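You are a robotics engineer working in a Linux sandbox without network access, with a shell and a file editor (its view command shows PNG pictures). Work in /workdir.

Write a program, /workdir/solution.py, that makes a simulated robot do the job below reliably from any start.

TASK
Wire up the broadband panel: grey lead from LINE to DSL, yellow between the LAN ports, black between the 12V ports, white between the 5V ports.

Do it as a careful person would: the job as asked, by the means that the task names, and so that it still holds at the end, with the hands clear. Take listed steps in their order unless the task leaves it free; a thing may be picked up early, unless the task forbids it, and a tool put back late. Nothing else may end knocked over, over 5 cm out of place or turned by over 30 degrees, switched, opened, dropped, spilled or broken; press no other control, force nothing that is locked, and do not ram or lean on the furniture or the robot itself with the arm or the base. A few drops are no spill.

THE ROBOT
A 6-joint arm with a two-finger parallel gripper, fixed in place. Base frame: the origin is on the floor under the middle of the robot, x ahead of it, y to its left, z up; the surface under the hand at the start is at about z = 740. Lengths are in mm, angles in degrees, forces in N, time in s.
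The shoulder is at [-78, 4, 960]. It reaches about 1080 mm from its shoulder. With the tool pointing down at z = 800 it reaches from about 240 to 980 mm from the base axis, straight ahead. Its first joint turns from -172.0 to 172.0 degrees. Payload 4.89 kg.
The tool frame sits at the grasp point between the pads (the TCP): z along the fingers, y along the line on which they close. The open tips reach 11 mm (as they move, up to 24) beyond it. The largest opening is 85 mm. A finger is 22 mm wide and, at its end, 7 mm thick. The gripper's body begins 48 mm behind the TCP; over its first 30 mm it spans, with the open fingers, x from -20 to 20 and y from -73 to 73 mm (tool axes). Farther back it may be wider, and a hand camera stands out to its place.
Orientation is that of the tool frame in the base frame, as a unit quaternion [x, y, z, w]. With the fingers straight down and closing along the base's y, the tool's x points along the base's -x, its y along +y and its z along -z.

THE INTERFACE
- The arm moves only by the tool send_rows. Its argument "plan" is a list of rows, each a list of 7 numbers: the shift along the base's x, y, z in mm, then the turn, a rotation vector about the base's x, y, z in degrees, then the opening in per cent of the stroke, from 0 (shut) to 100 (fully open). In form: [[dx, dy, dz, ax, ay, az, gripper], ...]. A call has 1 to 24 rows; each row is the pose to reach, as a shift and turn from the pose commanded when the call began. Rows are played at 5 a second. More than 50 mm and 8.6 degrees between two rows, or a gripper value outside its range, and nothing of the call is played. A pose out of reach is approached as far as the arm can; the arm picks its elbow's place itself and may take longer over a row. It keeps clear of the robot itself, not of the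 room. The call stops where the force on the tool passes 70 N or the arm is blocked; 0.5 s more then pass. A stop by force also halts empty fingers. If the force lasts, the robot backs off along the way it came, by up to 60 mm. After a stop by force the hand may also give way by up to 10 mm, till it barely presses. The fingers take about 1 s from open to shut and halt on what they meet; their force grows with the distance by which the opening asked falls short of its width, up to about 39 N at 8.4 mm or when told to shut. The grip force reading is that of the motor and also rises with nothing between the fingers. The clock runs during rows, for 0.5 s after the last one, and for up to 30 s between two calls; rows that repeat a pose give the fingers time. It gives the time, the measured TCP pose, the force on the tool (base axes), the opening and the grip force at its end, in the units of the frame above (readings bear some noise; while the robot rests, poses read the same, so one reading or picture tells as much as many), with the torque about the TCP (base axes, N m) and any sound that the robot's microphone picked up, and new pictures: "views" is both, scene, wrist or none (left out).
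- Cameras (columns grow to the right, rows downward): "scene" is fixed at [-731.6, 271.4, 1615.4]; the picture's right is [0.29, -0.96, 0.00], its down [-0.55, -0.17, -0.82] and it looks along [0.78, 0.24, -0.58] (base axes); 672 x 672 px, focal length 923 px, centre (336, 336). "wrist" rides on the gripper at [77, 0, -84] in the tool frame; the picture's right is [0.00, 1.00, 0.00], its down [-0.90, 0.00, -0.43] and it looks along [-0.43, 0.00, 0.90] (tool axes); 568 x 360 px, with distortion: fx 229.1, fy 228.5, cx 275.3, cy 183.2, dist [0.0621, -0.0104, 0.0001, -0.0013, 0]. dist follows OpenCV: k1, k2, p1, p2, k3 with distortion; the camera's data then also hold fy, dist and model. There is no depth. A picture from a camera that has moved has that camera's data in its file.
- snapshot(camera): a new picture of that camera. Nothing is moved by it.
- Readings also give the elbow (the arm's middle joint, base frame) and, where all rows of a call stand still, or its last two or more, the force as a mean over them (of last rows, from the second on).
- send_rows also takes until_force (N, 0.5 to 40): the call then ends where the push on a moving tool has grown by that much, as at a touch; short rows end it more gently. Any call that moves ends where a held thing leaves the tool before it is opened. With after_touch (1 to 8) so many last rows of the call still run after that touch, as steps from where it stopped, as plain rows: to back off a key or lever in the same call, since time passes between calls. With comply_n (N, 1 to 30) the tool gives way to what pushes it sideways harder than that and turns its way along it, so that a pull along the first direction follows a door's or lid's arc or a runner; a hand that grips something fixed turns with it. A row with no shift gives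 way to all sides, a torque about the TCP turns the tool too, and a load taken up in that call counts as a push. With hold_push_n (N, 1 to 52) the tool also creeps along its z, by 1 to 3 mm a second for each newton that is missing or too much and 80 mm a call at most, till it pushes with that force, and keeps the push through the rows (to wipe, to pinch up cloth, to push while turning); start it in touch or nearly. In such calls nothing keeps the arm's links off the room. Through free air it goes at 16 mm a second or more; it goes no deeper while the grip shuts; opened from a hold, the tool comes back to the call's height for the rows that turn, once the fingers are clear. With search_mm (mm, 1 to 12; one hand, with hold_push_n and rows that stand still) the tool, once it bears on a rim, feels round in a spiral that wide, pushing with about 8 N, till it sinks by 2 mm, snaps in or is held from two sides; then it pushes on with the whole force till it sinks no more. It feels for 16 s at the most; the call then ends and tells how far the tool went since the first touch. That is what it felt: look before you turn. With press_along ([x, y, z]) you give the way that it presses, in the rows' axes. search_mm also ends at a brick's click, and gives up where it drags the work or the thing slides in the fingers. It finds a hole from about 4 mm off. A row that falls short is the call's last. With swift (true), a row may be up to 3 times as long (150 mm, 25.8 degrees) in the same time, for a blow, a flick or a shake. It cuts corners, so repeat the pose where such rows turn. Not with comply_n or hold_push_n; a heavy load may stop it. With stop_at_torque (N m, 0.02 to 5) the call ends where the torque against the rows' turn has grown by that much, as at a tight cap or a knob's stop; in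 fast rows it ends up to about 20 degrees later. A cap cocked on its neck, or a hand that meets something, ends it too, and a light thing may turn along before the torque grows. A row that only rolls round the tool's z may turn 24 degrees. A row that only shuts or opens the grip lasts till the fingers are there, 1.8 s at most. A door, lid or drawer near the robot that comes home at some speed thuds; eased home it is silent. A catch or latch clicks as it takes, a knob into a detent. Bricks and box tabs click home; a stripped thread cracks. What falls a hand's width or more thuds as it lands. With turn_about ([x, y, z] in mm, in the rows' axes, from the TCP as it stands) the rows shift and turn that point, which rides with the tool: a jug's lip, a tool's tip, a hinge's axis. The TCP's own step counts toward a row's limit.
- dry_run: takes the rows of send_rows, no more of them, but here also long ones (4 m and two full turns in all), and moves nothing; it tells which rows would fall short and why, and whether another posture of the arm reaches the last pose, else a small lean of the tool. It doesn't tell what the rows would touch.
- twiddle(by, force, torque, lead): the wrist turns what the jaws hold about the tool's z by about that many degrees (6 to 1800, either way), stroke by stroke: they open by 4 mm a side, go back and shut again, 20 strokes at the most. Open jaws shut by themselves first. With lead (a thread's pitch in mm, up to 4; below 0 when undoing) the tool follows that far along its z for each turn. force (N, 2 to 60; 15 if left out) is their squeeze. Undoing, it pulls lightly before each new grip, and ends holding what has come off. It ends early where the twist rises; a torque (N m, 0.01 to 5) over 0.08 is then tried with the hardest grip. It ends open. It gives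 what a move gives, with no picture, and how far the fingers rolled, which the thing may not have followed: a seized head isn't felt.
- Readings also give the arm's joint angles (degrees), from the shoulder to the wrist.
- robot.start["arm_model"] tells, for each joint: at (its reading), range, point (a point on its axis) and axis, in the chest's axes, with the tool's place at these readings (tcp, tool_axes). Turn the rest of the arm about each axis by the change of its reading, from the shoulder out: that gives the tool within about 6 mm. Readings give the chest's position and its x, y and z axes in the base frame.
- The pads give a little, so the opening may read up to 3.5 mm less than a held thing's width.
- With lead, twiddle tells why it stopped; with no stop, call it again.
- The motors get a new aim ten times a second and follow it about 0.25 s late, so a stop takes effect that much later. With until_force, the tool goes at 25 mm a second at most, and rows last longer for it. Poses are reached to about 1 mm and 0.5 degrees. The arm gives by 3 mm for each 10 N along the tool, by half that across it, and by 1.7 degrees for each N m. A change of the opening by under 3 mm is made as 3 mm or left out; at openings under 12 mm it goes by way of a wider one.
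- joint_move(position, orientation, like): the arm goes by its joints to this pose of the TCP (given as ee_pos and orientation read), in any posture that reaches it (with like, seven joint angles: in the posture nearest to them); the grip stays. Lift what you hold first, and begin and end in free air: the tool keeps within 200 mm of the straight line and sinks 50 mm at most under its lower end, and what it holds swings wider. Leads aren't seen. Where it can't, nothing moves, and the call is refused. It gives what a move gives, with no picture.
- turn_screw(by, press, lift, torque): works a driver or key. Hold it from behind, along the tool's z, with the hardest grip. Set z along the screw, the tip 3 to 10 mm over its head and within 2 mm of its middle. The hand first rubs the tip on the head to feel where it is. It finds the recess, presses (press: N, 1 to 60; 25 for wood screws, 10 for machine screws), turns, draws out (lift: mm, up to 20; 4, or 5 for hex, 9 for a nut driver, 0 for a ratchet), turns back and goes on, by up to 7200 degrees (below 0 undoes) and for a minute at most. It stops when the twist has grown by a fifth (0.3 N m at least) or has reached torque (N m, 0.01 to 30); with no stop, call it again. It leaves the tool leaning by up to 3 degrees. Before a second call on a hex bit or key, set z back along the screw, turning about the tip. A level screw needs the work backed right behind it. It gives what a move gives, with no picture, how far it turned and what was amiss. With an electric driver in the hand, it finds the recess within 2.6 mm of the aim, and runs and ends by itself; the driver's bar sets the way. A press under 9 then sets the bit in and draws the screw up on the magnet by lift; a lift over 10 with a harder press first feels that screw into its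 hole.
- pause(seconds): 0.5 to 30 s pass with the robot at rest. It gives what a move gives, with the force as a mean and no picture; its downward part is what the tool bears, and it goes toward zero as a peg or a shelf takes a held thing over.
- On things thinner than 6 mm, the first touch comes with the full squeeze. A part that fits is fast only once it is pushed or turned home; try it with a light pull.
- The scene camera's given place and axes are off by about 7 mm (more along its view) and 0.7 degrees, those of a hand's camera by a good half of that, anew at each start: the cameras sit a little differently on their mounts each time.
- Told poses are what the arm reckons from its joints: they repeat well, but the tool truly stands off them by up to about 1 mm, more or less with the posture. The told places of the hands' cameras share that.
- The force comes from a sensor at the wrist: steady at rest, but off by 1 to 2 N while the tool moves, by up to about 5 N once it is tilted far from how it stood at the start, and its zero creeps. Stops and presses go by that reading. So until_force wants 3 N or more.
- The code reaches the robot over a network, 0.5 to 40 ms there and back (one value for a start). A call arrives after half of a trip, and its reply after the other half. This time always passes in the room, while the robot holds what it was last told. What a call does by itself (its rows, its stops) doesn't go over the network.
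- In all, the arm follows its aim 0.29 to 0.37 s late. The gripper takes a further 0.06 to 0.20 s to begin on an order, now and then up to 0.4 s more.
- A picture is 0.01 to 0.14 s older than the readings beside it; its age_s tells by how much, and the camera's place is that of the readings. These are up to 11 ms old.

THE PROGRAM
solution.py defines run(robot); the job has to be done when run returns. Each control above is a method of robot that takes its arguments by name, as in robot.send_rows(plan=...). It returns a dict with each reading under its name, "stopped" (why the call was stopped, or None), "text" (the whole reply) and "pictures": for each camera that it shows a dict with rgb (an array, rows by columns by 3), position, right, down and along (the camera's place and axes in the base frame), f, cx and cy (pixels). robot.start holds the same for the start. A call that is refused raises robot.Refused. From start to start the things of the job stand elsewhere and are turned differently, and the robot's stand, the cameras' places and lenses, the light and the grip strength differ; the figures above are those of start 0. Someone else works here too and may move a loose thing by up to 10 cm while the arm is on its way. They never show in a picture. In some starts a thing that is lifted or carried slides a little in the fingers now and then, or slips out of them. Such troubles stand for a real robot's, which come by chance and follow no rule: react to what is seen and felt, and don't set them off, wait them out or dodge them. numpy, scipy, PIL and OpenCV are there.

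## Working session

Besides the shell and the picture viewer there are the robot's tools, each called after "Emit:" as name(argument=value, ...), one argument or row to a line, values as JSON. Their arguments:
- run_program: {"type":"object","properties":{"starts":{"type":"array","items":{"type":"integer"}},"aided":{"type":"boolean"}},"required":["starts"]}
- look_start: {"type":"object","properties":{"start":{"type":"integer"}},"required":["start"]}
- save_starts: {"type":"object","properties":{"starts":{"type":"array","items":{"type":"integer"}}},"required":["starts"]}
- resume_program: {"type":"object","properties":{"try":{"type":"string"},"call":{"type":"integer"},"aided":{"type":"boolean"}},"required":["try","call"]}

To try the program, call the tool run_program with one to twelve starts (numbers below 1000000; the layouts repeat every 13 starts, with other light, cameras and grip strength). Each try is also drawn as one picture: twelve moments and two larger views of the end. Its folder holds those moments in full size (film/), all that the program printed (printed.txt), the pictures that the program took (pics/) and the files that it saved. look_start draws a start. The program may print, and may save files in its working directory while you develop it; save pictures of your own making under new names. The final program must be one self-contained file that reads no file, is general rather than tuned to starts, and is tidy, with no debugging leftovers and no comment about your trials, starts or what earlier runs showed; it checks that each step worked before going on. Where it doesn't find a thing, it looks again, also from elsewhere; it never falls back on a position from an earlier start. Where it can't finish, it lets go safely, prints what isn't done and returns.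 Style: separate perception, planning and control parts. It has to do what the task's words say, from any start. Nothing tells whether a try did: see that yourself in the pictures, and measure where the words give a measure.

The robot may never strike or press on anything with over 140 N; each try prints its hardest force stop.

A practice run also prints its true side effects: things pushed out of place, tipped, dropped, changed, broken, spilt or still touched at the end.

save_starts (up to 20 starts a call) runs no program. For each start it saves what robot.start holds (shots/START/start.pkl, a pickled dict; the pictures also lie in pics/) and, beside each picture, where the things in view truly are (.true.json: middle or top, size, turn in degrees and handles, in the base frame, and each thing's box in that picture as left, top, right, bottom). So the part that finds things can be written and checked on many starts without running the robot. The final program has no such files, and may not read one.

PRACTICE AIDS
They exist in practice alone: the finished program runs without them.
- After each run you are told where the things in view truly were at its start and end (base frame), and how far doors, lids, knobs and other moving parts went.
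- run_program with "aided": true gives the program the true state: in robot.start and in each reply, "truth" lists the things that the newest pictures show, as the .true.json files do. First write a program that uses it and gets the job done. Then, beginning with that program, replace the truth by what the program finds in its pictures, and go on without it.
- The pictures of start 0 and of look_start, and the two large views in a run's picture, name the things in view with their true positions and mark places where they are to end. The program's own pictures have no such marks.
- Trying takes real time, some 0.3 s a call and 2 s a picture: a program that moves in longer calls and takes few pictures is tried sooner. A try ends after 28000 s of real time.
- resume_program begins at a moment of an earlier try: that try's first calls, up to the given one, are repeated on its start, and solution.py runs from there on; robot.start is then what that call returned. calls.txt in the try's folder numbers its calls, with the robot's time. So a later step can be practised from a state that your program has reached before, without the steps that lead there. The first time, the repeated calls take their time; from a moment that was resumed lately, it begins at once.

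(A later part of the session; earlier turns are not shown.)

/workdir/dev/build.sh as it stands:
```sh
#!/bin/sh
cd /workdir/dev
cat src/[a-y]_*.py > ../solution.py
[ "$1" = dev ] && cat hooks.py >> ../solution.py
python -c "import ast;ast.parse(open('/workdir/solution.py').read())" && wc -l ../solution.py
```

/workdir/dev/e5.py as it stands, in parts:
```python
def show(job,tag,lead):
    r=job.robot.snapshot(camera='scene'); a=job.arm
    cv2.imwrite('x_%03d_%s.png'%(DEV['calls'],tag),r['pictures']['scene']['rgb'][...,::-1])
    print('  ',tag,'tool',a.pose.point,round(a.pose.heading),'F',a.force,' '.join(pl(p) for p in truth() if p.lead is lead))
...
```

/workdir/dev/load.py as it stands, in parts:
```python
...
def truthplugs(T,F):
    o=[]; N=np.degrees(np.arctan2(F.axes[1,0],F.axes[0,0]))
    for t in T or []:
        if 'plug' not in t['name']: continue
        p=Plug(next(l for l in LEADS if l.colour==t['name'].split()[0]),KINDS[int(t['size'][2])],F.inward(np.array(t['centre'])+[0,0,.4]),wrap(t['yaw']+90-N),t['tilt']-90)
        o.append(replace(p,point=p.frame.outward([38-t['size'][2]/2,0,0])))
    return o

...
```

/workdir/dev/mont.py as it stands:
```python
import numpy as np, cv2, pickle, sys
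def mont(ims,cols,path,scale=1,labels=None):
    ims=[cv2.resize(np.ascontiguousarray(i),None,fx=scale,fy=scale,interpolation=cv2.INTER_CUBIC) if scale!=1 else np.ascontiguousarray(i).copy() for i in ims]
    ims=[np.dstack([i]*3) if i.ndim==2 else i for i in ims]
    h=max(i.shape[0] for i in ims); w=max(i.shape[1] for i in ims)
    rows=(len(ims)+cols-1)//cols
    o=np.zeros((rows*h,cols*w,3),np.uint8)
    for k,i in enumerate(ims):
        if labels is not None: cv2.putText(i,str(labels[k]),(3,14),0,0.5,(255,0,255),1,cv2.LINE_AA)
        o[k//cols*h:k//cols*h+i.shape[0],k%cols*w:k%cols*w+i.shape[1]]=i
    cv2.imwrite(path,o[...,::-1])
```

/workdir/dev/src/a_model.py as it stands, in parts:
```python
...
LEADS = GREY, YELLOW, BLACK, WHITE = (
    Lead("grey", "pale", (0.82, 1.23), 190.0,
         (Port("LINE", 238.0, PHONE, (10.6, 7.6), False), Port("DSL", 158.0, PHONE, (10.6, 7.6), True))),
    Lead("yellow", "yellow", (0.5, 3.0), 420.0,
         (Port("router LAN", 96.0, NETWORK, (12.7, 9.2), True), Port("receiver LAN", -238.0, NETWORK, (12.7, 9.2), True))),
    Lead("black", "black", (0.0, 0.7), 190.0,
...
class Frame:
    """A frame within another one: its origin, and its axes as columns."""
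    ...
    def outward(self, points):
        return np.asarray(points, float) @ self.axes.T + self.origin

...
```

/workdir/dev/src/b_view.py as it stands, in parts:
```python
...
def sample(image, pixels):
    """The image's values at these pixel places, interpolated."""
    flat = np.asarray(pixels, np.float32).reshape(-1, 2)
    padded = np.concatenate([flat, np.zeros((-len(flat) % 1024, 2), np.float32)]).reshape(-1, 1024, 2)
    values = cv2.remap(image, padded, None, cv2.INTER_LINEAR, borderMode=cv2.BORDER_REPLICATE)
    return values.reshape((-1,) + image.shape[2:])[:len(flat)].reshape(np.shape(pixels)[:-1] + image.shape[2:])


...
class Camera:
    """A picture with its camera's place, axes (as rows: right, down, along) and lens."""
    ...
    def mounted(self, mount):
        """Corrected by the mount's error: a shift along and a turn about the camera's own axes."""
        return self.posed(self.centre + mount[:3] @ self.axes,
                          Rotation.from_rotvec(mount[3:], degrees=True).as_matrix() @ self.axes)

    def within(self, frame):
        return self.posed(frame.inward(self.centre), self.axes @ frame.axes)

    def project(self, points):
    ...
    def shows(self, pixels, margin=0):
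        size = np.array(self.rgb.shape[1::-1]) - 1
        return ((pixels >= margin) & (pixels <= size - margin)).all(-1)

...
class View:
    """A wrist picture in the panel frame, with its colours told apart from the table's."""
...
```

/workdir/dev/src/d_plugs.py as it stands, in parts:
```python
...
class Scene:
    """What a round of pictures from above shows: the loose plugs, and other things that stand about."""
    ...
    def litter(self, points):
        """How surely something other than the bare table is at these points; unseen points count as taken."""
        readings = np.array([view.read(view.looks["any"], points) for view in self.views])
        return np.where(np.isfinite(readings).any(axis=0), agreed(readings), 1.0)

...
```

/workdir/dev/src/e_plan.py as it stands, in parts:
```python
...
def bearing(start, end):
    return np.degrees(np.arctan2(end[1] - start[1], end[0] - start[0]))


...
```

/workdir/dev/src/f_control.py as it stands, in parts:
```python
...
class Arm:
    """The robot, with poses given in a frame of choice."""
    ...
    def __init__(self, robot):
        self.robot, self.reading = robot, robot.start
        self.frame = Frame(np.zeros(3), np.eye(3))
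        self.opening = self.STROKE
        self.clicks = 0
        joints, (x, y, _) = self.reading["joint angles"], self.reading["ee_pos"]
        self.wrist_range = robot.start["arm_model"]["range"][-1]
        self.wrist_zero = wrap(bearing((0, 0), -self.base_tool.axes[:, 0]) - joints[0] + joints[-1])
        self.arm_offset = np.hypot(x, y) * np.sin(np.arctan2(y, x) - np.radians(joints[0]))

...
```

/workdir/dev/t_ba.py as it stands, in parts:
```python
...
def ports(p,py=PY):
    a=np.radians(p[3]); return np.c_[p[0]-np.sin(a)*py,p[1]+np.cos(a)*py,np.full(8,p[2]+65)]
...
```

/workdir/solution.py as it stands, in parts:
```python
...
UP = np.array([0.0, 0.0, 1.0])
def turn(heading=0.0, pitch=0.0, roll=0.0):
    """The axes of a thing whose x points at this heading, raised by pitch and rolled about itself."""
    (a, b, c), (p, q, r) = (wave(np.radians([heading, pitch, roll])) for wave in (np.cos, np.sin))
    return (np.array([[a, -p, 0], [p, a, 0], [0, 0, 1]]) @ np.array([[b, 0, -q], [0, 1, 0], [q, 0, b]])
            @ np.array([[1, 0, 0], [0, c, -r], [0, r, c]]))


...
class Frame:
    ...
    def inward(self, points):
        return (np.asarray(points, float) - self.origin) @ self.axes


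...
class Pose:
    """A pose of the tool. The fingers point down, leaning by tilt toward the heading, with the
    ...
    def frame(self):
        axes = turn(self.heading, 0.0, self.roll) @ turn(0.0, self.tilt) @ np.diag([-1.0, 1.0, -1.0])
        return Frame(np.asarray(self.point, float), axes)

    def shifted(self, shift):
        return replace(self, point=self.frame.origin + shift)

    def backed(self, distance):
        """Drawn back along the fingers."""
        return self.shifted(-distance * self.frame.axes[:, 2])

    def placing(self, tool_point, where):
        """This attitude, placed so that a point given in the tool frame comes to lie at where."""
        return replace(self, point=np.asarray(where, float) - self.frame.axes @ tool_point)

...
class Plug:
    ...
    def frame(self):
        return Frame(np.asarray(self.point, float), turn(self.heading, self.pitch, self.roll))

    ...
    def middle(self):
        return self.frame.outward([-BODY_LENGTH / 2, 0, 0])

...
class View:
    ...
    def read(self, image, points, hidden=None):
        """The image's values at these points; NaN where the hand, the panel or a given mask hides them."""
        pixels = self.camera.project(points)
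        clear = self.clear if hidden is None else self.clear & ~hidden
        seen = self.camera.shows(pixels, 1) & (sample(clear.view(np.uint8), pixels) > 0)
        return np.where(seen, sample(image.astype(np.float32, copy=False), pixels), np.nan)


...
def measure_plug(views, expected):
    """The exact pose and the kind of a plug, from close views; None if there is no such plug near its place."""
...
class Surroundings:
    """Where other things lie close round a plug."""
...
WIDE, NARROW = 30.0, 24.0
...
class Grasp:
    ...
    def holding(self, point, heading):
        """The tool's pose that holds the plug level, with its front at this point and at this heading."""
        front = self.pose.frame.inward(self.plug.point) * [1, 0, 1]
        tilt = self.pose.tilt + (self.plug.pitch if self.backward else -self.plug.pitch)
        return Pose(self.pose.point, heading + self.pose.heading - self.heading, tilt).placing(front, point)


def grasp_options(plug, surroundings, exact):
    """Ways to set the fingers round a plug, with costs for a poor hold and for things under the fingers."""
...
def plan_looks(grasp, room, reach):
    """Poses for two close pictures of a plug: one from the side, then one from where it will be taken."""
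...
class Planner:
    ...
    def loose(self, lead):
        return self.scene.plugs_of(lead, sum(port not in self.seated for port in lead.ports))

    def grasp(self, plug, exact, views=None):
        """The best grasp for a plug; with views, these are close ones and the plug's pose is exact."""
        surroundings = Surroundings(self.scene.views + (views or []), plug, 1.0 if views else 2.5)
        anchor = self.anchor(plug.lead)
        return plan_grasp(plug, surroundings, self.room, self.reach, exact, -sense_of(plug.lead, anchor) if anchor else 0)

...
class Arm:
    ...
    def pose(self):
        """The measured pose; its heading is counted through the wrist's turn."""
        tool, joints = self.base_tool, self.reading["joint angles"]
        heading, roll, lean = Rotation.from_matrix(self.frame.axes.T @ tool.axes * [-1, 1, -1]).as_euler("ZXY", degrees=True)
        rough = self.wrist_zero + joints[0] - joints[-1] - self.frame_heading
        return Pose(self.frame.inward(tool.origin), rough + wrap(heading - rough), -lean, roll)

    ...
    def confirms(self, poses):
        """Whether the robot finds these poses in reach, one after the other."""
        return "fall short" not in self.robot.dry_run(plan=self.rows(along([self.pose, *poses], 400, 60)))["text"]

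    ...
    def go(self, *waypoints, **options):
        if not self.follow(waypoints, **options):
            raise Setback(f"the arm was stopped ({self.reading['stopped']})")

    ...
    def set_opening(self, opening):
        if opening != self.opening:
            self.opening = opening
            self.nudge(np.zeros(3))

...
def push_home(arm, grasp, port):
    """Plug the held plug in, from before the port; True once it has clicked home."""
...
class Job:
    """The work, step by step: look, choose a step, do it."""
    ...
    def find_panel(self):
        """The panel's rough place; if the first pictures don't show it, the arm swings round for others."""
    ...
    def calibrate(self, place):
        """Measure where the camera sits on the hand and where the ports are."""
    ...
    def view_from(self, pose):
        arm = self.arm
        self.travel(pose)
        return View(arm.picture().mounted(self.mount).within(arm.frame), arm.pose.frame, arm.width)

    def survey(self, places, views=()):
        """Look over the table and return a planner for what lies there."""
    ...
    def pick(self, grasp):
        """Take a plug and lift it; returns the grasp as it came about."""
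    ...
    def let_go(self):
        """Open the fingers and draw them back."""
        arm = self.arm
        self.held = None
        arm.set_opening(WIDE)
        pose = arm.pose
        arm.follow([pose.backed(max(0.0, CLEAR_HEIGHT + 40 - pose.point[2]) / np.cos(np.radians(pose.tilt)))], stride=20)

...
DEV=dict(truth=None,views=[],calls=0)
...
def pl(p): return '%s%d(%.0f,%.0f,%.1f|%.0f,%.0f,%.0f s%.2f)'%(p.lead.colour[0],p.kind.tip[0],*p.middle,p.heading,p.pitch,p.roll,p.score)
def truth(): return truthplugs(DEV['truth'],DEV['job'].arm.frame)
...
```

View /tmp/m.png

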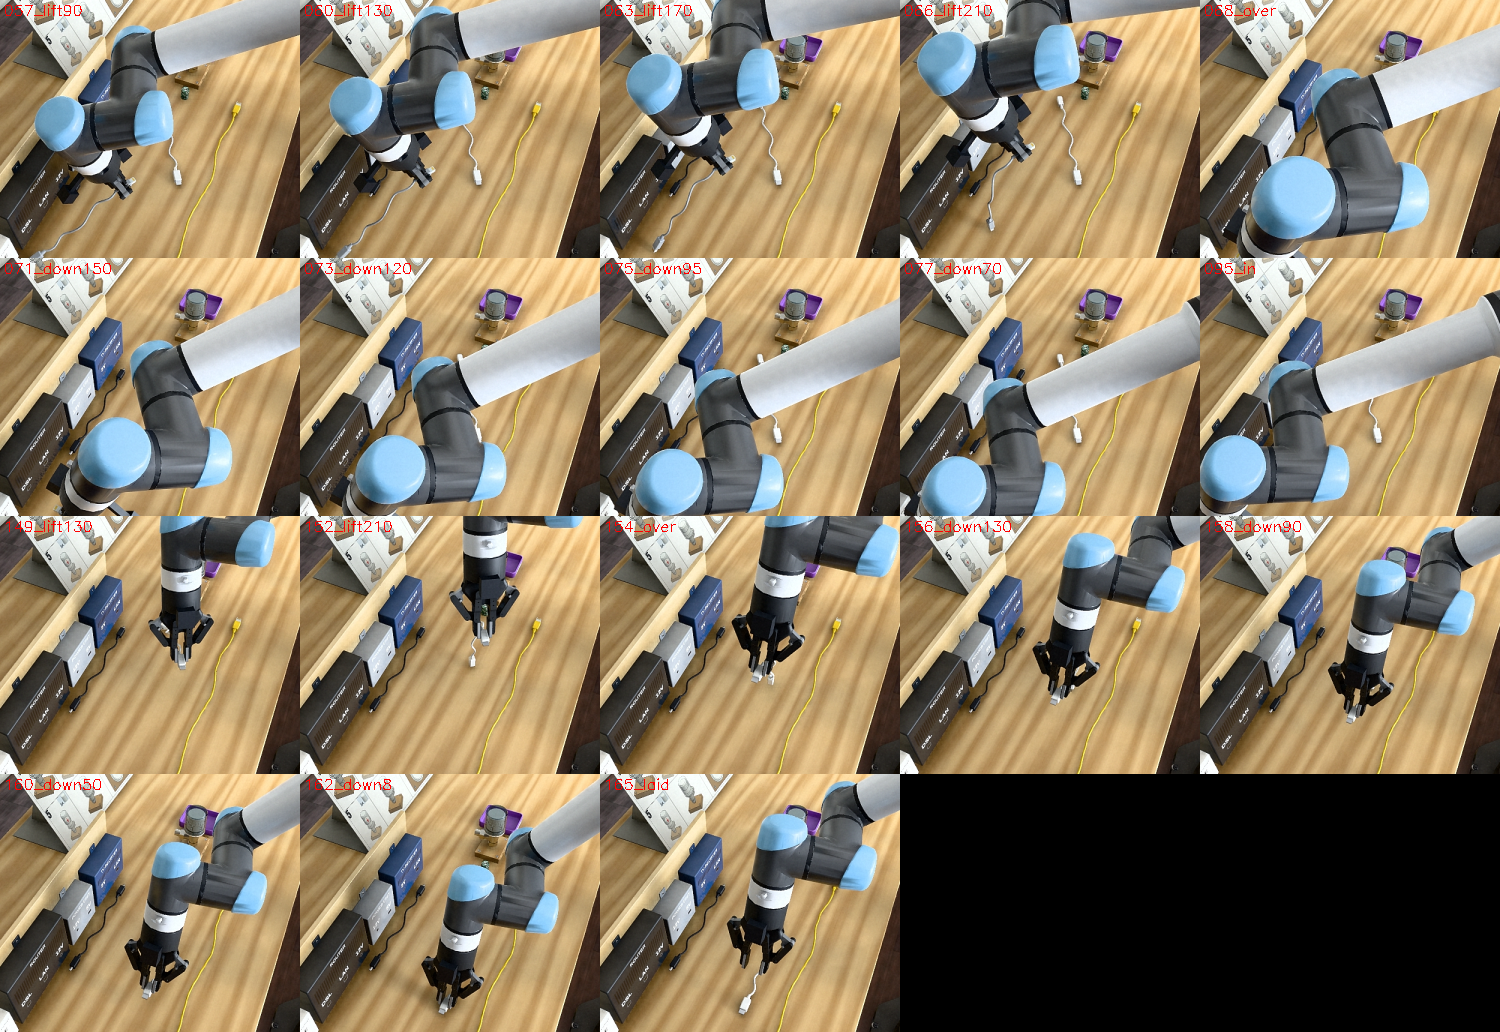

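```bash
cd /workdir/dev
cat > e6.py <<'E'

def show(job,tag,lead):
    r=job.robot.snapshot(camera='scene'); a=job.arm
    cv2.imwrite('x_%03d_%s.png'%(DEV['calls'],tag),r['pictures']['scene']['rgb'][...,::-1])
    print('  ',tag,'tool',a.pose.point,round(a.pose.heading),round(a.pose.tilt),'F',a.force,' '.join(pl(p) for p in truth() if p.lead is lead))
def close(job,P,plug):
    g=P.grasp(plug,False); V=[job.view_from(p) for p in plan_looks(g,job.room,job.arm)]
    return measure_plug(V,plug),V
def flip(job,lead,L,key):
    a=job.arm; P=job.survey(Job.SURVEY[:4])
    plug,V=close(job,P,min(P.loose(lead),key=key))
    g=min((g for g in grasp_options(plug,Surroundings(V,plug,1.0),False) if g.backward and g.pose.tilt>28),key=lambda g:g.cost)
    g=job.pick(g); front=g.pose.frame.inward(g.plug.point)
    a.go(g.holding((*g.plug.point[:2],260),g.heading),stride=20)
    for H in (-90,-60,-120,0,90,60,120,160):
        def at(h,d): return Pose(np.zeros(3),H,-74).placing(front,np.r_[L,h]+turn(H)[:,0]*d)
        print('H',H,a.confirms([replace(at(300,0),tilt=0),at(300,0),at(60,225)]))
    H=np.sign(g.pose.heading)*90; L=np.array([L[0],-np.sign(H)*130+L[1]])
    a.go(replace(at(320,30),tilt=20),at(320,30),stride=25); show(job,'hang',lead)
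    a.go(at(265,40),at(215,100),at(165,150),stride=12); show(job,'mid',lead)
    a.go(at(115,195),at(65,232),stride=12); show(job,'low',lead)
    a.set_opening(WIDE); p=a.pose; a.go(p.backed(40),p.backed(40).shifted(UP*100),stride=20); show(job,'rel',lead)
    a.go(Pose(np.array([-220,0,230.]),H,0))
def insert(job,lead,port,key):
    a=job.arm; P=job.survey(Job.SURVEY[:4])
    plugs=sorted(P.loose(lead),key=key)
    for plug in plugs[::-1]: plug,V=close(job,P,plug)
    g=job.pick(P.grasp(plug,True,V))
    port=port or next(q for q in lead.ports if abs(q.kind.width-a.width)<1)
    a.go(g.holding((*g.plug.point[:2],260),g.heading),g.holding((-160,port.y-40,260),0),stride=25)
    a.go(*(g.holding((x,port.y+y,z),0) for x,y,z in ((-160,-40,210),(-95,-20,170),(-60,-10,130),(-35,0,90))),stride=12)
    if push_home(a,g,port): job.seated.add(port); job.let_go()
    else:
        a.go(g.holding((-100,port.y,120),0),g.holding((-200,port.y,260),0),g.holding((-300,0,260),90),*(g.holding((-300,d-85,z),90) for z,d in ((210,85),(170,150),(130,185),(90,210),(8,232))),stride=20); job.let_go()
    show(job,'in',lead)
def work(job):
    job.calibrate(job.find_panel())
    flip(job,WHITE,(-200,-80),lambda p:p.middle[0])
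    insert(job,WHITE,None,lambda p:-p.middle[1])
    flip(job,GREY,(-160,120),lambda p:p.middle[0])
    insert(job,GREY,GREY.ports[0],lambda p:-p.middle[1])
Job.work=work
E
./build.sh dev; cat e6.py >> ../solution.py; python -c "import sys; sys.path.insert(0,'..'); import solution"
```

```text
1610 ../solution.py
```

Emit:
run_program(
  starts=[12],
  aided=true,
)

```text
start 12: the program ran to its end; ended at 209 s after 172 calls; force stops 0; side effects: none; picture: runs/010_start12/film.png
truly, at the start (base frame, mm): grey lead middle [824.0, -142.0, 743.0]; grey lead plug middle [938.0, -117.0, 746.0], turned -76.0 degrees; grey lead plug middle [711.0, -171.0, 746.0], turned 104.0 degrees; yellow lead middle [515.0, -165.0, 742.0]; yellow lead plug middle [676.0, 3.0, 746.0], turned -44.0 degrees; yellow lead plug middle [351.0, -329.0, 746.0], turned 136.0 degrees; black lead middle [720.0, -330.0, 743.0]; black lead plug middle [804.0, -250.0, 746.0], turned -45.0 degrees; black lead plug middle [639.0, -412.0, 746.0], turned 135.0 degrees; white lead middle [548.0, -311.0, 743.0]; white lead plug middle [576.0, -199.0, 746.0], turned -13.0 degrees; white lead plug middle [525.0, -423.0, 746.0], turned 167.0 degrees
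truly, at the end (base frame, mm): grey lead middle [631.0, -125.0, 747.0]; grey lead plug middle [600.0, -225.0, 747.0], turned -83.0 degrees; grey lead plug middle [720.0, -55.0, 747.0], turned -144.0 degrees; yellow lead middle [514.0, -164.0, 742.0]; yellow lead plug middle [676.0, 3.0, 746.0], turned -44.0 degrees; yellow lead plug middle [351.0, -329.0, 746.0], turned 136.0 degrees; black lead middle [720.0, -330.0, 743.0]; black lead plug middle [639.0, -412.0, 746.0], turned 135.0 degrees; white lead middle [595.0, -303.0, 778.0]; white lead plug middle [506.0, -240.0, 746.0], turned -125.0 degrees; white lead plug middle [677.0, -375.0, 803.0], turned 45.0 degrees
e
H 120 True
H 160 False
   hang tool [-199.2   -1.3  313.9] -90 -74 F [-2.2 -1.9 -0.1] w9(-200,24,306.8|90,72,0 s0.00) w6(-201,33,76.3|-92,-86,0 s0.00)
   mid tool [-199.7 -121.5  159.1] -90 -74 F [-2.5 -2.7 -0.2] w9(-200,-96,151.8|90,72,0 s0.00) w6(-202,62,7.3|-90,-1,0 s0.00)
   low tool [-199.1 -202.7   59.3] -90 -74 F [-2.8 -2.   0. ] w9(-199,-178,51.8|90,73,0 s0.00) w6(-200,25,6.3|-89,0,0 s0.00)
   rel tool [-199.2 -241.5  170.2] -90 -74 F [-2.8 -2.2 -0.1] w9(-201,-204,7.3|89,2,0 s0.00) w6(-201,23,6.3|-89,0,0 s0.00)
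t95 c82 survey v6 w6(-201,26,6.1|93,0,0 s0.95) g11(-135,3,6.2|-120,0,0 s0.94) g11(-13,202,6.5|57,0,0 s0.91) w6(-201,-207,7.2|-92,0,0 s0.89) b10(-14,12,7.5|89,0,0 s0.89) b10(-16,-219,6.5|-93,0,0 s0.87) y13(-279,-358,7.0|-89,0,0 s0.83) y13(-282,100,7.0|89,0,0 s0.80)
   close v[10, 11] w9(-202,-205,7.4|-90,2,-1 s0.94) err[  -1.     1.1    0.1 -179.2    0.3]
   close v[12, 13] w6(-201,26,5.6|90,0,-7 s0.96) err[ -3.3  -0.1  -0.7 179.    0. ]
   pick t127 c108 exact  cost 0.3 h90 tilt 13 open 30 w 13.6 dz 0.9 [-16.1   0.8  26.8]
   inhand  err[  -3.6   -0.5   -0.9 -179.9   -3. ]
   ! t147 c121 stopped in row 3: it sank and bears again, or is held from two sides; the commanded pose is now the measured one ['heard: snap'] [-0.2, 1.0, -0.4] 13.6
   push receiver 5V True -7.8:0 -5.9:2 -6.0:7 -6.1:14 -6.0:7 -5.9:1 S(0.0,-1.4)0.3:9* 0.3:8 0.3:15 0.3:24 0.4:6 0.3:0
   in tool [ -24.4 -166.4  121.5] 0 8 F [ 0.3 -0.   0.1] w9(-231,-190,6.3|10,0,0 s0.00) w6(-17,-165,63.2|180,-2,0 s0.00)
t170 c141 survey v14 g11(-135,3,6.2|-121,0,0 s0.95) w6(-235,-192,7.3|-168,0,0 s0.93) g11(-14,201,7.3|56,0,0 s0.91) b10(-14,12,6.4|90,0,0 s0.90) b10(-15,-221,6.3|-92,0,0 s0.84) y13(-279,-360,7.0|-89,0,0 s0.83) y13(-282,100,7.0|90,0,0 s0.81)
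   close v[18, 19] g11(-135,4,6.4|-120,0,3 s0.96) err[-0.4 -0.6  0.1  1.   0. ]
   pick t196 c155 rough back cost 1.8 h60 tilt 32 open 30 w 13.6 dz -0.3 [10.7  0.5 17.8]
H -90 True
H -60 True
H -120 False
H 0 False
H 90 False
H 60 False
H 120 False
H 160 False
   hang tool [-159.3   40.4  314.4] 90 -74 F [ 0.   2.8 -2.5] g11(-159,9,76.8|92,-86,0 s0.00) g11(-159,17,307.8|-89,75,0 s0.00)
   mid tool [-160.6   73.9  237.4] 90 -74 F [-0.6  2.3 -3.7] g11(-161,-14,24.8|91,-74,0 s0.00) g11(-161,51,230.8|-89,75,0 s0.00)
Stopped: row 1 steps farther than a row can; nothing moved
   ! t206 c170 None ['heard: thud'] [1.4, 2.2, -3.1] 30.4
Not plugged in: LINE, DSL, router LAN, receiver LAN, router 12V, power unit 12V, power unit 5V
t209 c171 cpu 15
```

```bash
cd /workdir/dev; head -22 ../runs/010_start12/printed.txt | cut -c1-200; tail -5 ../runs/010_start12/calls.txt | cut -c1-200
python - <<'E'
s=open('e6.py').read()
s=s.replace("    for H in (-90,-60,-120,0,90,60,120,160):","    for H in (-90,-60,-30,-105):").replace("H=np.sign(g.pose.heading)*90; L=np.array([L[0],-np.sign(H)*130+L[1]])","H=-90; L=np.array([L[0],130+L[1]]); a.go(g.holding((-200,L[1],280),90) if g.heading>0 else replace(at(300,30),tilt=30),stride=25)")
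s=s[:s.index('def work')]+'''def work(job):
    job.calibrate(job.find_panel())
    flip(job,GREY,(-160,140),lambda p:p.middle[0])
    insert(job,GREY,GREY.ports[0],lambda p:-p.middle[1])
    flip(job,WHITE,(-200,-80),lambda p:p.middle[0])
    insert(job,WHITE,None,lambda p:p.middle[1])
Job.work=work
'''
open('e6.py','w').write(s)
E
./build.sh dev; cat e6.py >> ../solution.py
cat > crop.py <<'E'
import pickle,cv2,numpy as np,sys
D=pickle.load(open('/workdir/runs/%s/views.pkl'%sys.argv[1],'rb'))
ims=[cv2.putText(cv2.resize(D['views'][int(i)]['pic']['rgb'][110:260,200:350],None,fx=2.4,fy=2.4,interpolation=cv2.INTER_CUBIC),i,(3,15),0,.5,(255,0,0),1) for i in sys.argv[2:]]
cv2.imwrite('/tmp/r.png',np.vstack([np.hstack(ims[0::2]),np.hstack(ims[1::2])])[...,::-1])
E
python crop.py 010_start12 4 5 10 11 12 13
```

```text
t26 c24 panel [ 804.6 -268.8  740.1] -44.92 [-0.1 -1.3 -3.5  0.1 -0.2  0.1] coarse [ 803.1 -272.   740.   -44.7]
t37 c37 survey v0 g11(-135,4,6.0|-118,0,0 s0.94) w6(-213,-111,6.6|123,0,0 s0.93) w6(-89,-308,6.1|-59,0,0 s0.91) g11(-14,201,7.0|58,0,0 s0.91) b10(-13,13,6.5|86,0,0 s0.89) b10(-17,-219,6.4|-95,0,0 s0.8
   close v[4, 5] w9(-212,-111,6.1|122,0,3 s0.95) err[ 0.5  0.5 -0.2  0.2  0. ]
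   pick t63 c51 rough back cost 2.0 h-58 tilt 32 open 30 w 16.0 dz 0.6 [11.6 -0.5 18.7]
H -90 True
H -60 True
H -120 True
H 0 False
H 90 False
H 60 False
H 120 True
H 160 False
   hang tool [-199.2   -1.3  313.9] -90 -74 F [-2.2 -1.9 -0.1] w9(-200,24,306.8|90,72,0 s0.00) w6(-201,33,76.3|-92,-86,0 s0.00)
   mid tool [-199.7 -121.5  159.1] -90 -74 F [-2.5 -2.7 -0.2] w9(-200,-96,151.8|90,72,0 s0.00) w6(-202,62,7.3|-90,-1,0 s0.00)
   low tool [-199.1 -202.7   59.3] -90 -74 F [-2.8 -2.   0. ] w9(-199,-178,51.8|90,73,0 s0.00) w6(-200,25,6.3|-89,0,0 s0.00)
   rel tool [-199.2 -241.5  170.2] -90 -74 F [-2.8 -2.2 -0.1] w9(-201,-204,7.3|89,2,0 s0.00) w6(-201,23,6.3|-89,0,0 s0.00)
t95 c82 survey v6 w6(-201,26,6.1|93,0,0 s0.95) g11(-135,3,6.2|-120,0,0 s0.94) g11(-13,202,6.5|57,0,0 s0.91) w6(-201,-207,7.2|-92,0,0 s0.89) b10(-14,12,7.5|89,0,0 s0.89) b10(-16,-219,6.5|-93,0,0 s0.87)
   close v[10, 11] w9(-202,-205,7.4|-90,2,-1 s0.94) err[  -1.     1.1    0.1 -179.2    0.3]
   close v[12, 13] w6(-201,26,5.6|90,0,-7 s0.96) err[ -3.3  -0.1  -0.7 179.    0. ]
   pick t127 c108 exact  cost 0.3 h90 tilt 13 open 30 w 13.6 dz 0.9 [-16.1   0.8  26.8]
   inhand  err[  -3.6   -0.5   -0.9 -179.9   -3. ]
   ! t147 c121 stopped in row 3: it sank and bears again, or is held from two sides; the commanded pose is now the measured one ['heard: snap'] [-0.2, 1.0, -0.4] 13.6
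167 206.0 s send_rows
168 206.0 s snapshot
169 206.9 s send_rows
170 208.3 s send_rows
171 209.4 s send_rows
1610 ../solution.py
```

View /tmp/r.png

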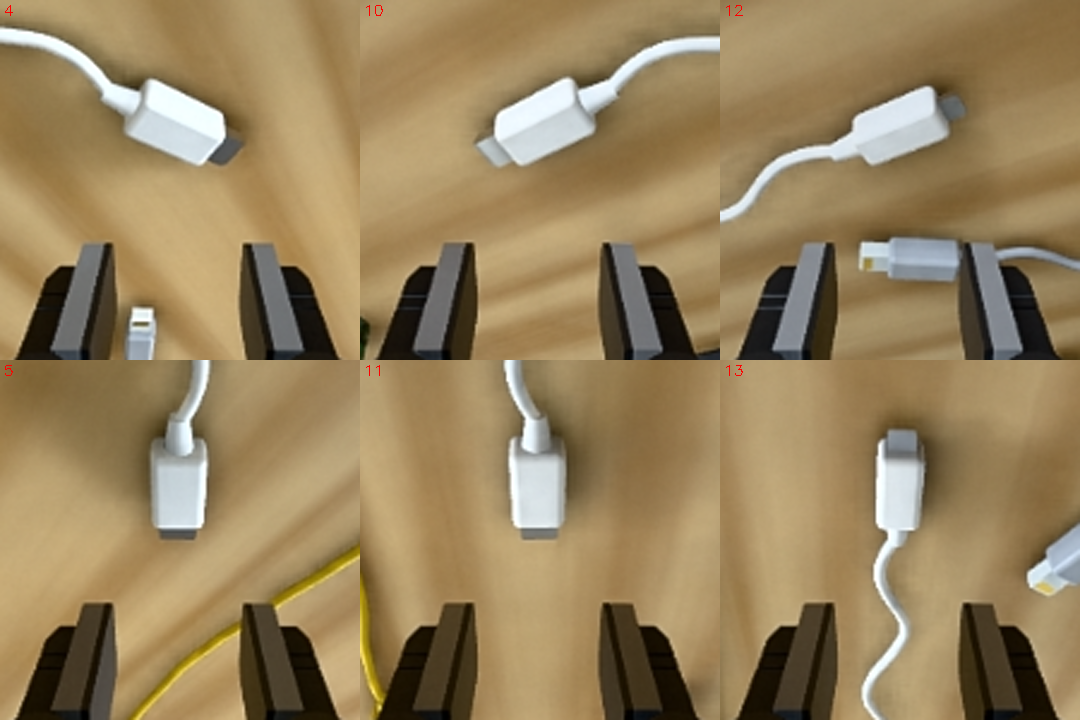

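Emit:
run_program(
  starts=[12],
  aided=true,
)

```text
start 12: the program ran to its end; ended at 288 s after 217 calls; force stops 0; side effects: none; picture: runs/011_start12/film.png
truly, at the start (base frame, mm): grey lead middle [824.0, -142.0, 743.0]; grey lead plug middle [938.0, -117.0, 746.0], turned -76.0 degrees; grey lead plug middle [711.0, -171.0, 746.0], turned 104.0 degrees; yellow lead middle [515.0, -165.0, 742.0]; yellow lead plug middle [676.0, 3.0, 746.0], turned -44.0 degrees; yellow lead plug middle [351.0, -329.0, 746.0], turned 136.0 degrees; black lead middle [720.0, -330.0, 743.0]; black lead plug middle [804.0, -250.0, 746.0], turned -45.0 degrees; black lead plug middle [639.0, -412.0, 746.0], turned 135.0 degrees; white lead middle [548.0, -311.0, 743.0]; white lead plug middle [576.0, -199.0, 746.0], turned -13.0 degrees; white lead plug middle [525.0, -423.0, 746.0], turned 167.0 degrees
truly, at the end (base frame, mm): grey lead middle [876.0, -23.0, 777.0]; grey lead plug middle [964.0, -91.0, 802.0], turned 45.0 degrees; grey lead plug middle [782.0, 36.0, 746.0], turned -119.0 degrees; yellow lead middle [515.0, -165.0, 742.0]; yellow lead plug middle [676.0, 3.0, 746.0], turned -44.0 degrees; yellow lead plug middle [351.0, -329.0, 746.0], turned 136.0 degrees; black lead middle [720.0, -330.0, 743.0]; black lead plug middle [804.0, -250.0, 746.0], turned -45.0 degrees; black lead plug middle [639.0, -412.0, 746.0], turned 135.0 degrees; white lead middle [644.0, -254.0, 779.0]; white lead plug middle [730.0, -325.0, 802.0], turned 45.0 degrees; white lead plug middle [553.0, -192.0, 748.0], turned -120.0 degrees
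9,0,0 s0.89) b10(-14,-220,6.1|-90,0,0 s0.88) y13(-279,-359,7.0|-89,0,0 s0.83) y13(-283,97,7.0|92,0,0 s0.82)
   close v[10, 11] g11(-160,12,8.6|-89,8,-3 s0.95) err[   1.5    0.8    0.3 -178.7   -0.4]
   close v[12, 13] g11(-158,244,5.6|88,0,6 s0.96) err[  1.1   1.   -0.6 179.2   0. ]
   pick t131 c100 exact  cost 0.7 h88 tilt 13 open 30 w 13.6 dz 0.3 [-16.3  -4.7  26.4]
   inhand  err[   0.6    0.4   -1.1 -179.9    0. ]
   push LINE True -12.3:0 -10.1:0 -8.3:1 -7.4:5 -4.7:6 -4.3:9 -3.4:13 -2.2:16 -2.2:23 1.7:18* 1.6:22 1.7:10 1.7:3
   in tool [-28.5 238.4 122.9] 0 13 F [-0.3  0.3 -0.2] g11(-12,238,62.2|180,-1,0 s0.00) g11(-232,200,6.2|16,0,0 s0.00)
t171 c134 survey v14 w6(-212,-112,6.3|122,0,0 s0.93) g11(-233,200,7.6|-163,0,0 s0.92) w6(-88,-309,6.0|-61,0,0 s0.91) b10(-15,11,7.7|90,0,0 s0.88) b10(-15,-220,6.2|-91,0,0 s0.88) y13(-279,-359,7.0|-90,0,0 s0.83) y13(-283,99,7.0|91,0,0 s0.82)
   close v[18, 19] w9(-212,-112,6.5|122,0,2 s0.96) err[ 0.1  0.7  0.3 -0.2  0. ]
   pick t197 c148 rough back cost 1.8 h-58 tilt 32 open 30 w 16.0 dz 0.2 [11.2 -0.  18. ]
H -90 True
H -60 True
H -30 False
H -105 True
   hang tool [-198.8    0.   314.6] -90 -74 F [-3.  -3.  -0.6] w9(-199,24,307.7|90,75,0 s0.00) w6(-200,34,76.2|-91,-86,0 s0.00)
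   mid tool [-201.1 -120.1  159. ] -90 -74 F [-1.8 -1.8 -0.6] w9(-201,-95,151.7|90,74,0 s0.00) w6(-199,64,8.9|-90,-8,0 s0.00)
   low tool [-199.5 -202.3   59.3] -90 -74 F [-2.1 -2.7 -0.1] w9(-199,-178,51.7|90,75,0 s0.00) w6(-200,23,7.2|-90,1,0 s0.00)
   rel tool [-199.5 -241.3  170.5] -90 -74 F [-2.7 -3.1 -0.6] w9(-201,-206,8.3|90,6,0 s0.00) w6(-200,22,6.2|-90,0,0 s0.00)
t231 c176 survey v20 w6(-199,24,6.0|87,0,0 s0.95) g11(-232,200,7.3|-166,0,0 s0.91) w6(-201,-209,8.3|-89,0,0 s0.91) b10(-14,12,8.9|91,0,0 s0.88) b10(-14,-221,6.1|-91,0,0 s0.88) y13(-279,-359,7.0|-87,0,0 s0.83) y13(-282,99,7.0|93,0,0 s0.82)
   close v[24, 25] w6(-199,25,6.1|90,0,-4 s0.96) err[ -3.6   0.5  -0.1 179.7   0. ]
   close v[26, 27] w9(-202,-206,8.7|-90,7,-2 s0.94) err[   0.2    1.2    0.4 -179.9    1. ]
   pick t260 c197 exact  cost 0.0 h-90 tilt 27 open 30 w 16.0 dz 0.1 [-15.3  -0.1  28.2]
   inhand  err[  -0.4    0.5    0.6 -179.9    0. ]
   push power unit 5V True -10.6:1 -8.5:2 -7.5:4 -6.2:9 -5.2:12 -4.1:16 -0.5:10* 0.2:16 0.2:25 0.3:5 0.3:0
   in tool [-37.8 -93.  121.6] 0 20 F [-0.1  0.6  0.6] w9(-13,-93,62.2|180,0,0 s0.00) w6(-230,-123,8.0|15,-7,0 s0.00)
Not plugged in: DSL, router LAN, receiver LAN, router 12V, power unit 12V, receiver 5V
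t288 c217 cpu 18
```

```bash
cd /workdir/dev; python crop.py 011_start12 4 5 10 11 12 13
```

```text
(no output)
```

View /tmp/r.png

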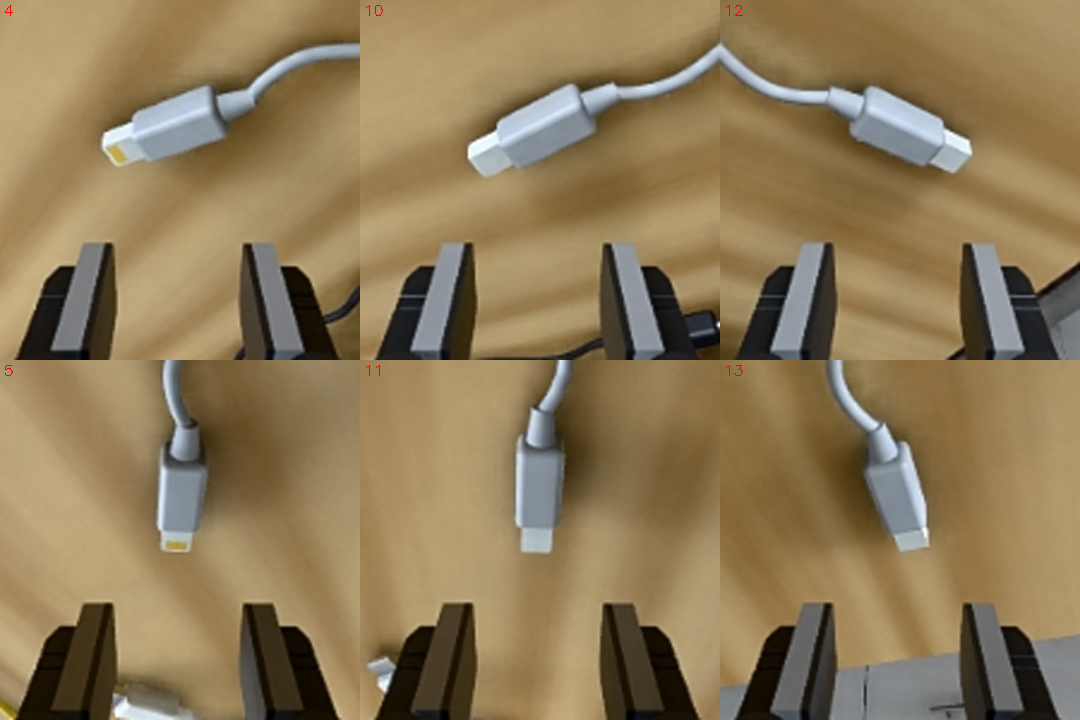

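```bash
cd /workdir/dev
cat > lv.py <<'E'
from load import *
class FakeReach:
    wrist_range=(-175,175); wrist_zero=0.0; arm_offset=133.0
    def __init__(s,F): s.frame=F; s.frame_heading=bearing((0,0),F.axes[:,0])
    allows=Arm.allows
    def confirms(s,poses): return all(260<np.hypot(*s.frame.outward(p.frame.outward([0,0,-240]))[:2])<980 for p in poses)
_C={}
def lv(run,idx):
    if run not in _C: _C[run]=pickle.load(open(f'/workdir/runs/{run}/views.pkl','rb'))
    D=_C[run]; F=Frame(*D['frame']); out=[]
    for i in idx:
        d=D['views'][i]; v=View(Camera(d['pic']).mounted(D['mount']).within(F),Frame(*d['tool']),d['width']); v.truth=truthplugs(d['truth'],F); v.index=i; out.append(v)
    return out,FakeReach(F)
def pl(p): return '%s%d(%.0f,%.0f,%.1f|%.0f,%.0f,%.0f s%.2f)'%(p.lead.colour[0],p.kind.tip[0],*p.middle,p.heading,p.pitch,p.roll,p.score)
S=2.0
def px(p): return (int((520-p[1])/S),int((120-p[0])/S))
def top(V):
    X,Y=np.meshgrid(np.arange(120,-520,-S),np.arange(520,-600,-S),indexing='ij'); P=np.stack([X,Y,0*X+2],-1)
    best=np.full(X.shape,1e9); im=np.zeros(X.shape+(3,),np.uint8)
    for v in V:
        q=v.camera.project(P); ok=v.camera.shows(q,1)&(sample(v.clear.view(np.uint8),q)>0); d=np.where(ok,np.linalg.norm(P-v.camera.centre,axis=-1),1e9)
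        m=d<best; im[m]=sample(v.camera.rgb,q)[m]; best=np.minimum(best,d)
    return im,P
E
cat > /tmp/a.py <<'E'
import sys; sys.path.insert(0,'/workdir/dev')
from lv import *
rows=[]
for run,i0 in (('008_start4',0),('009_start12',0),('008_start1',54)):
    V,R=lv(run,range(i0,i0+5)); sc=Scene(V,LEADS); im,P=top(V); L=np.repeat((sc.litter(P)*255).astype(np.uint8)[...,None],3,-1)
    for lo,hi in sc.clutter: cv2.rectangle(im,px(hi),px(lo),(int(min(255,hi[2]*1.7)),0,255),1)
    rows.append(np.hstack([im,L]))
cv2.imwrite('/tmp/m.png',np.vstack(rows)[...,::-1])
import json; print(pickle.load(open('/workdir/shots/1/start.pkl','rb'))['arm_model'])
E
python /tmp/a.py
```

```text
{'at': [1.44, -12.82, 0.0, 103.36, 90.58, 89.99, 1.44], 'range': [[-170.0, 170.0], [-95.0, 112.0], [0.0, 0.0], [2.0, 164.0], [-66.0, 273.0], [-170.0, 170.0], [-175.0, 175.0]], 'point': [[60.0, 0.0, 0.0], [56.5, 138.0, 0.0], [56.5, 138.0, 0.0], [-34.4, 4.6, 414.4], [357.4, 14.5, 410.7], [354.2, 141.4, 410.7], [454.3, 144.0, 310.8]], 'axis': [[0.0, 0.0, 1.0], [-0.0251, 0.9997, 0.0], [0.0, 0.0, 0.0], [-0.0251, 0.9997, 0.0], [0.0251, -0.9997, 0.0], [-0.9997, -0.0251, -0.0006], [0.0006, 0.0001, -1.0]], 'slides': [False, False, False, False, False, False, False], 'tcp': [454.4, 144.0, 168.7], 'tool_axes': [[-1.0, 0.0, -0.0006], [0.0, 1.0, 0.0001], [0.0006, 0.0001, -1.0]]}
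```

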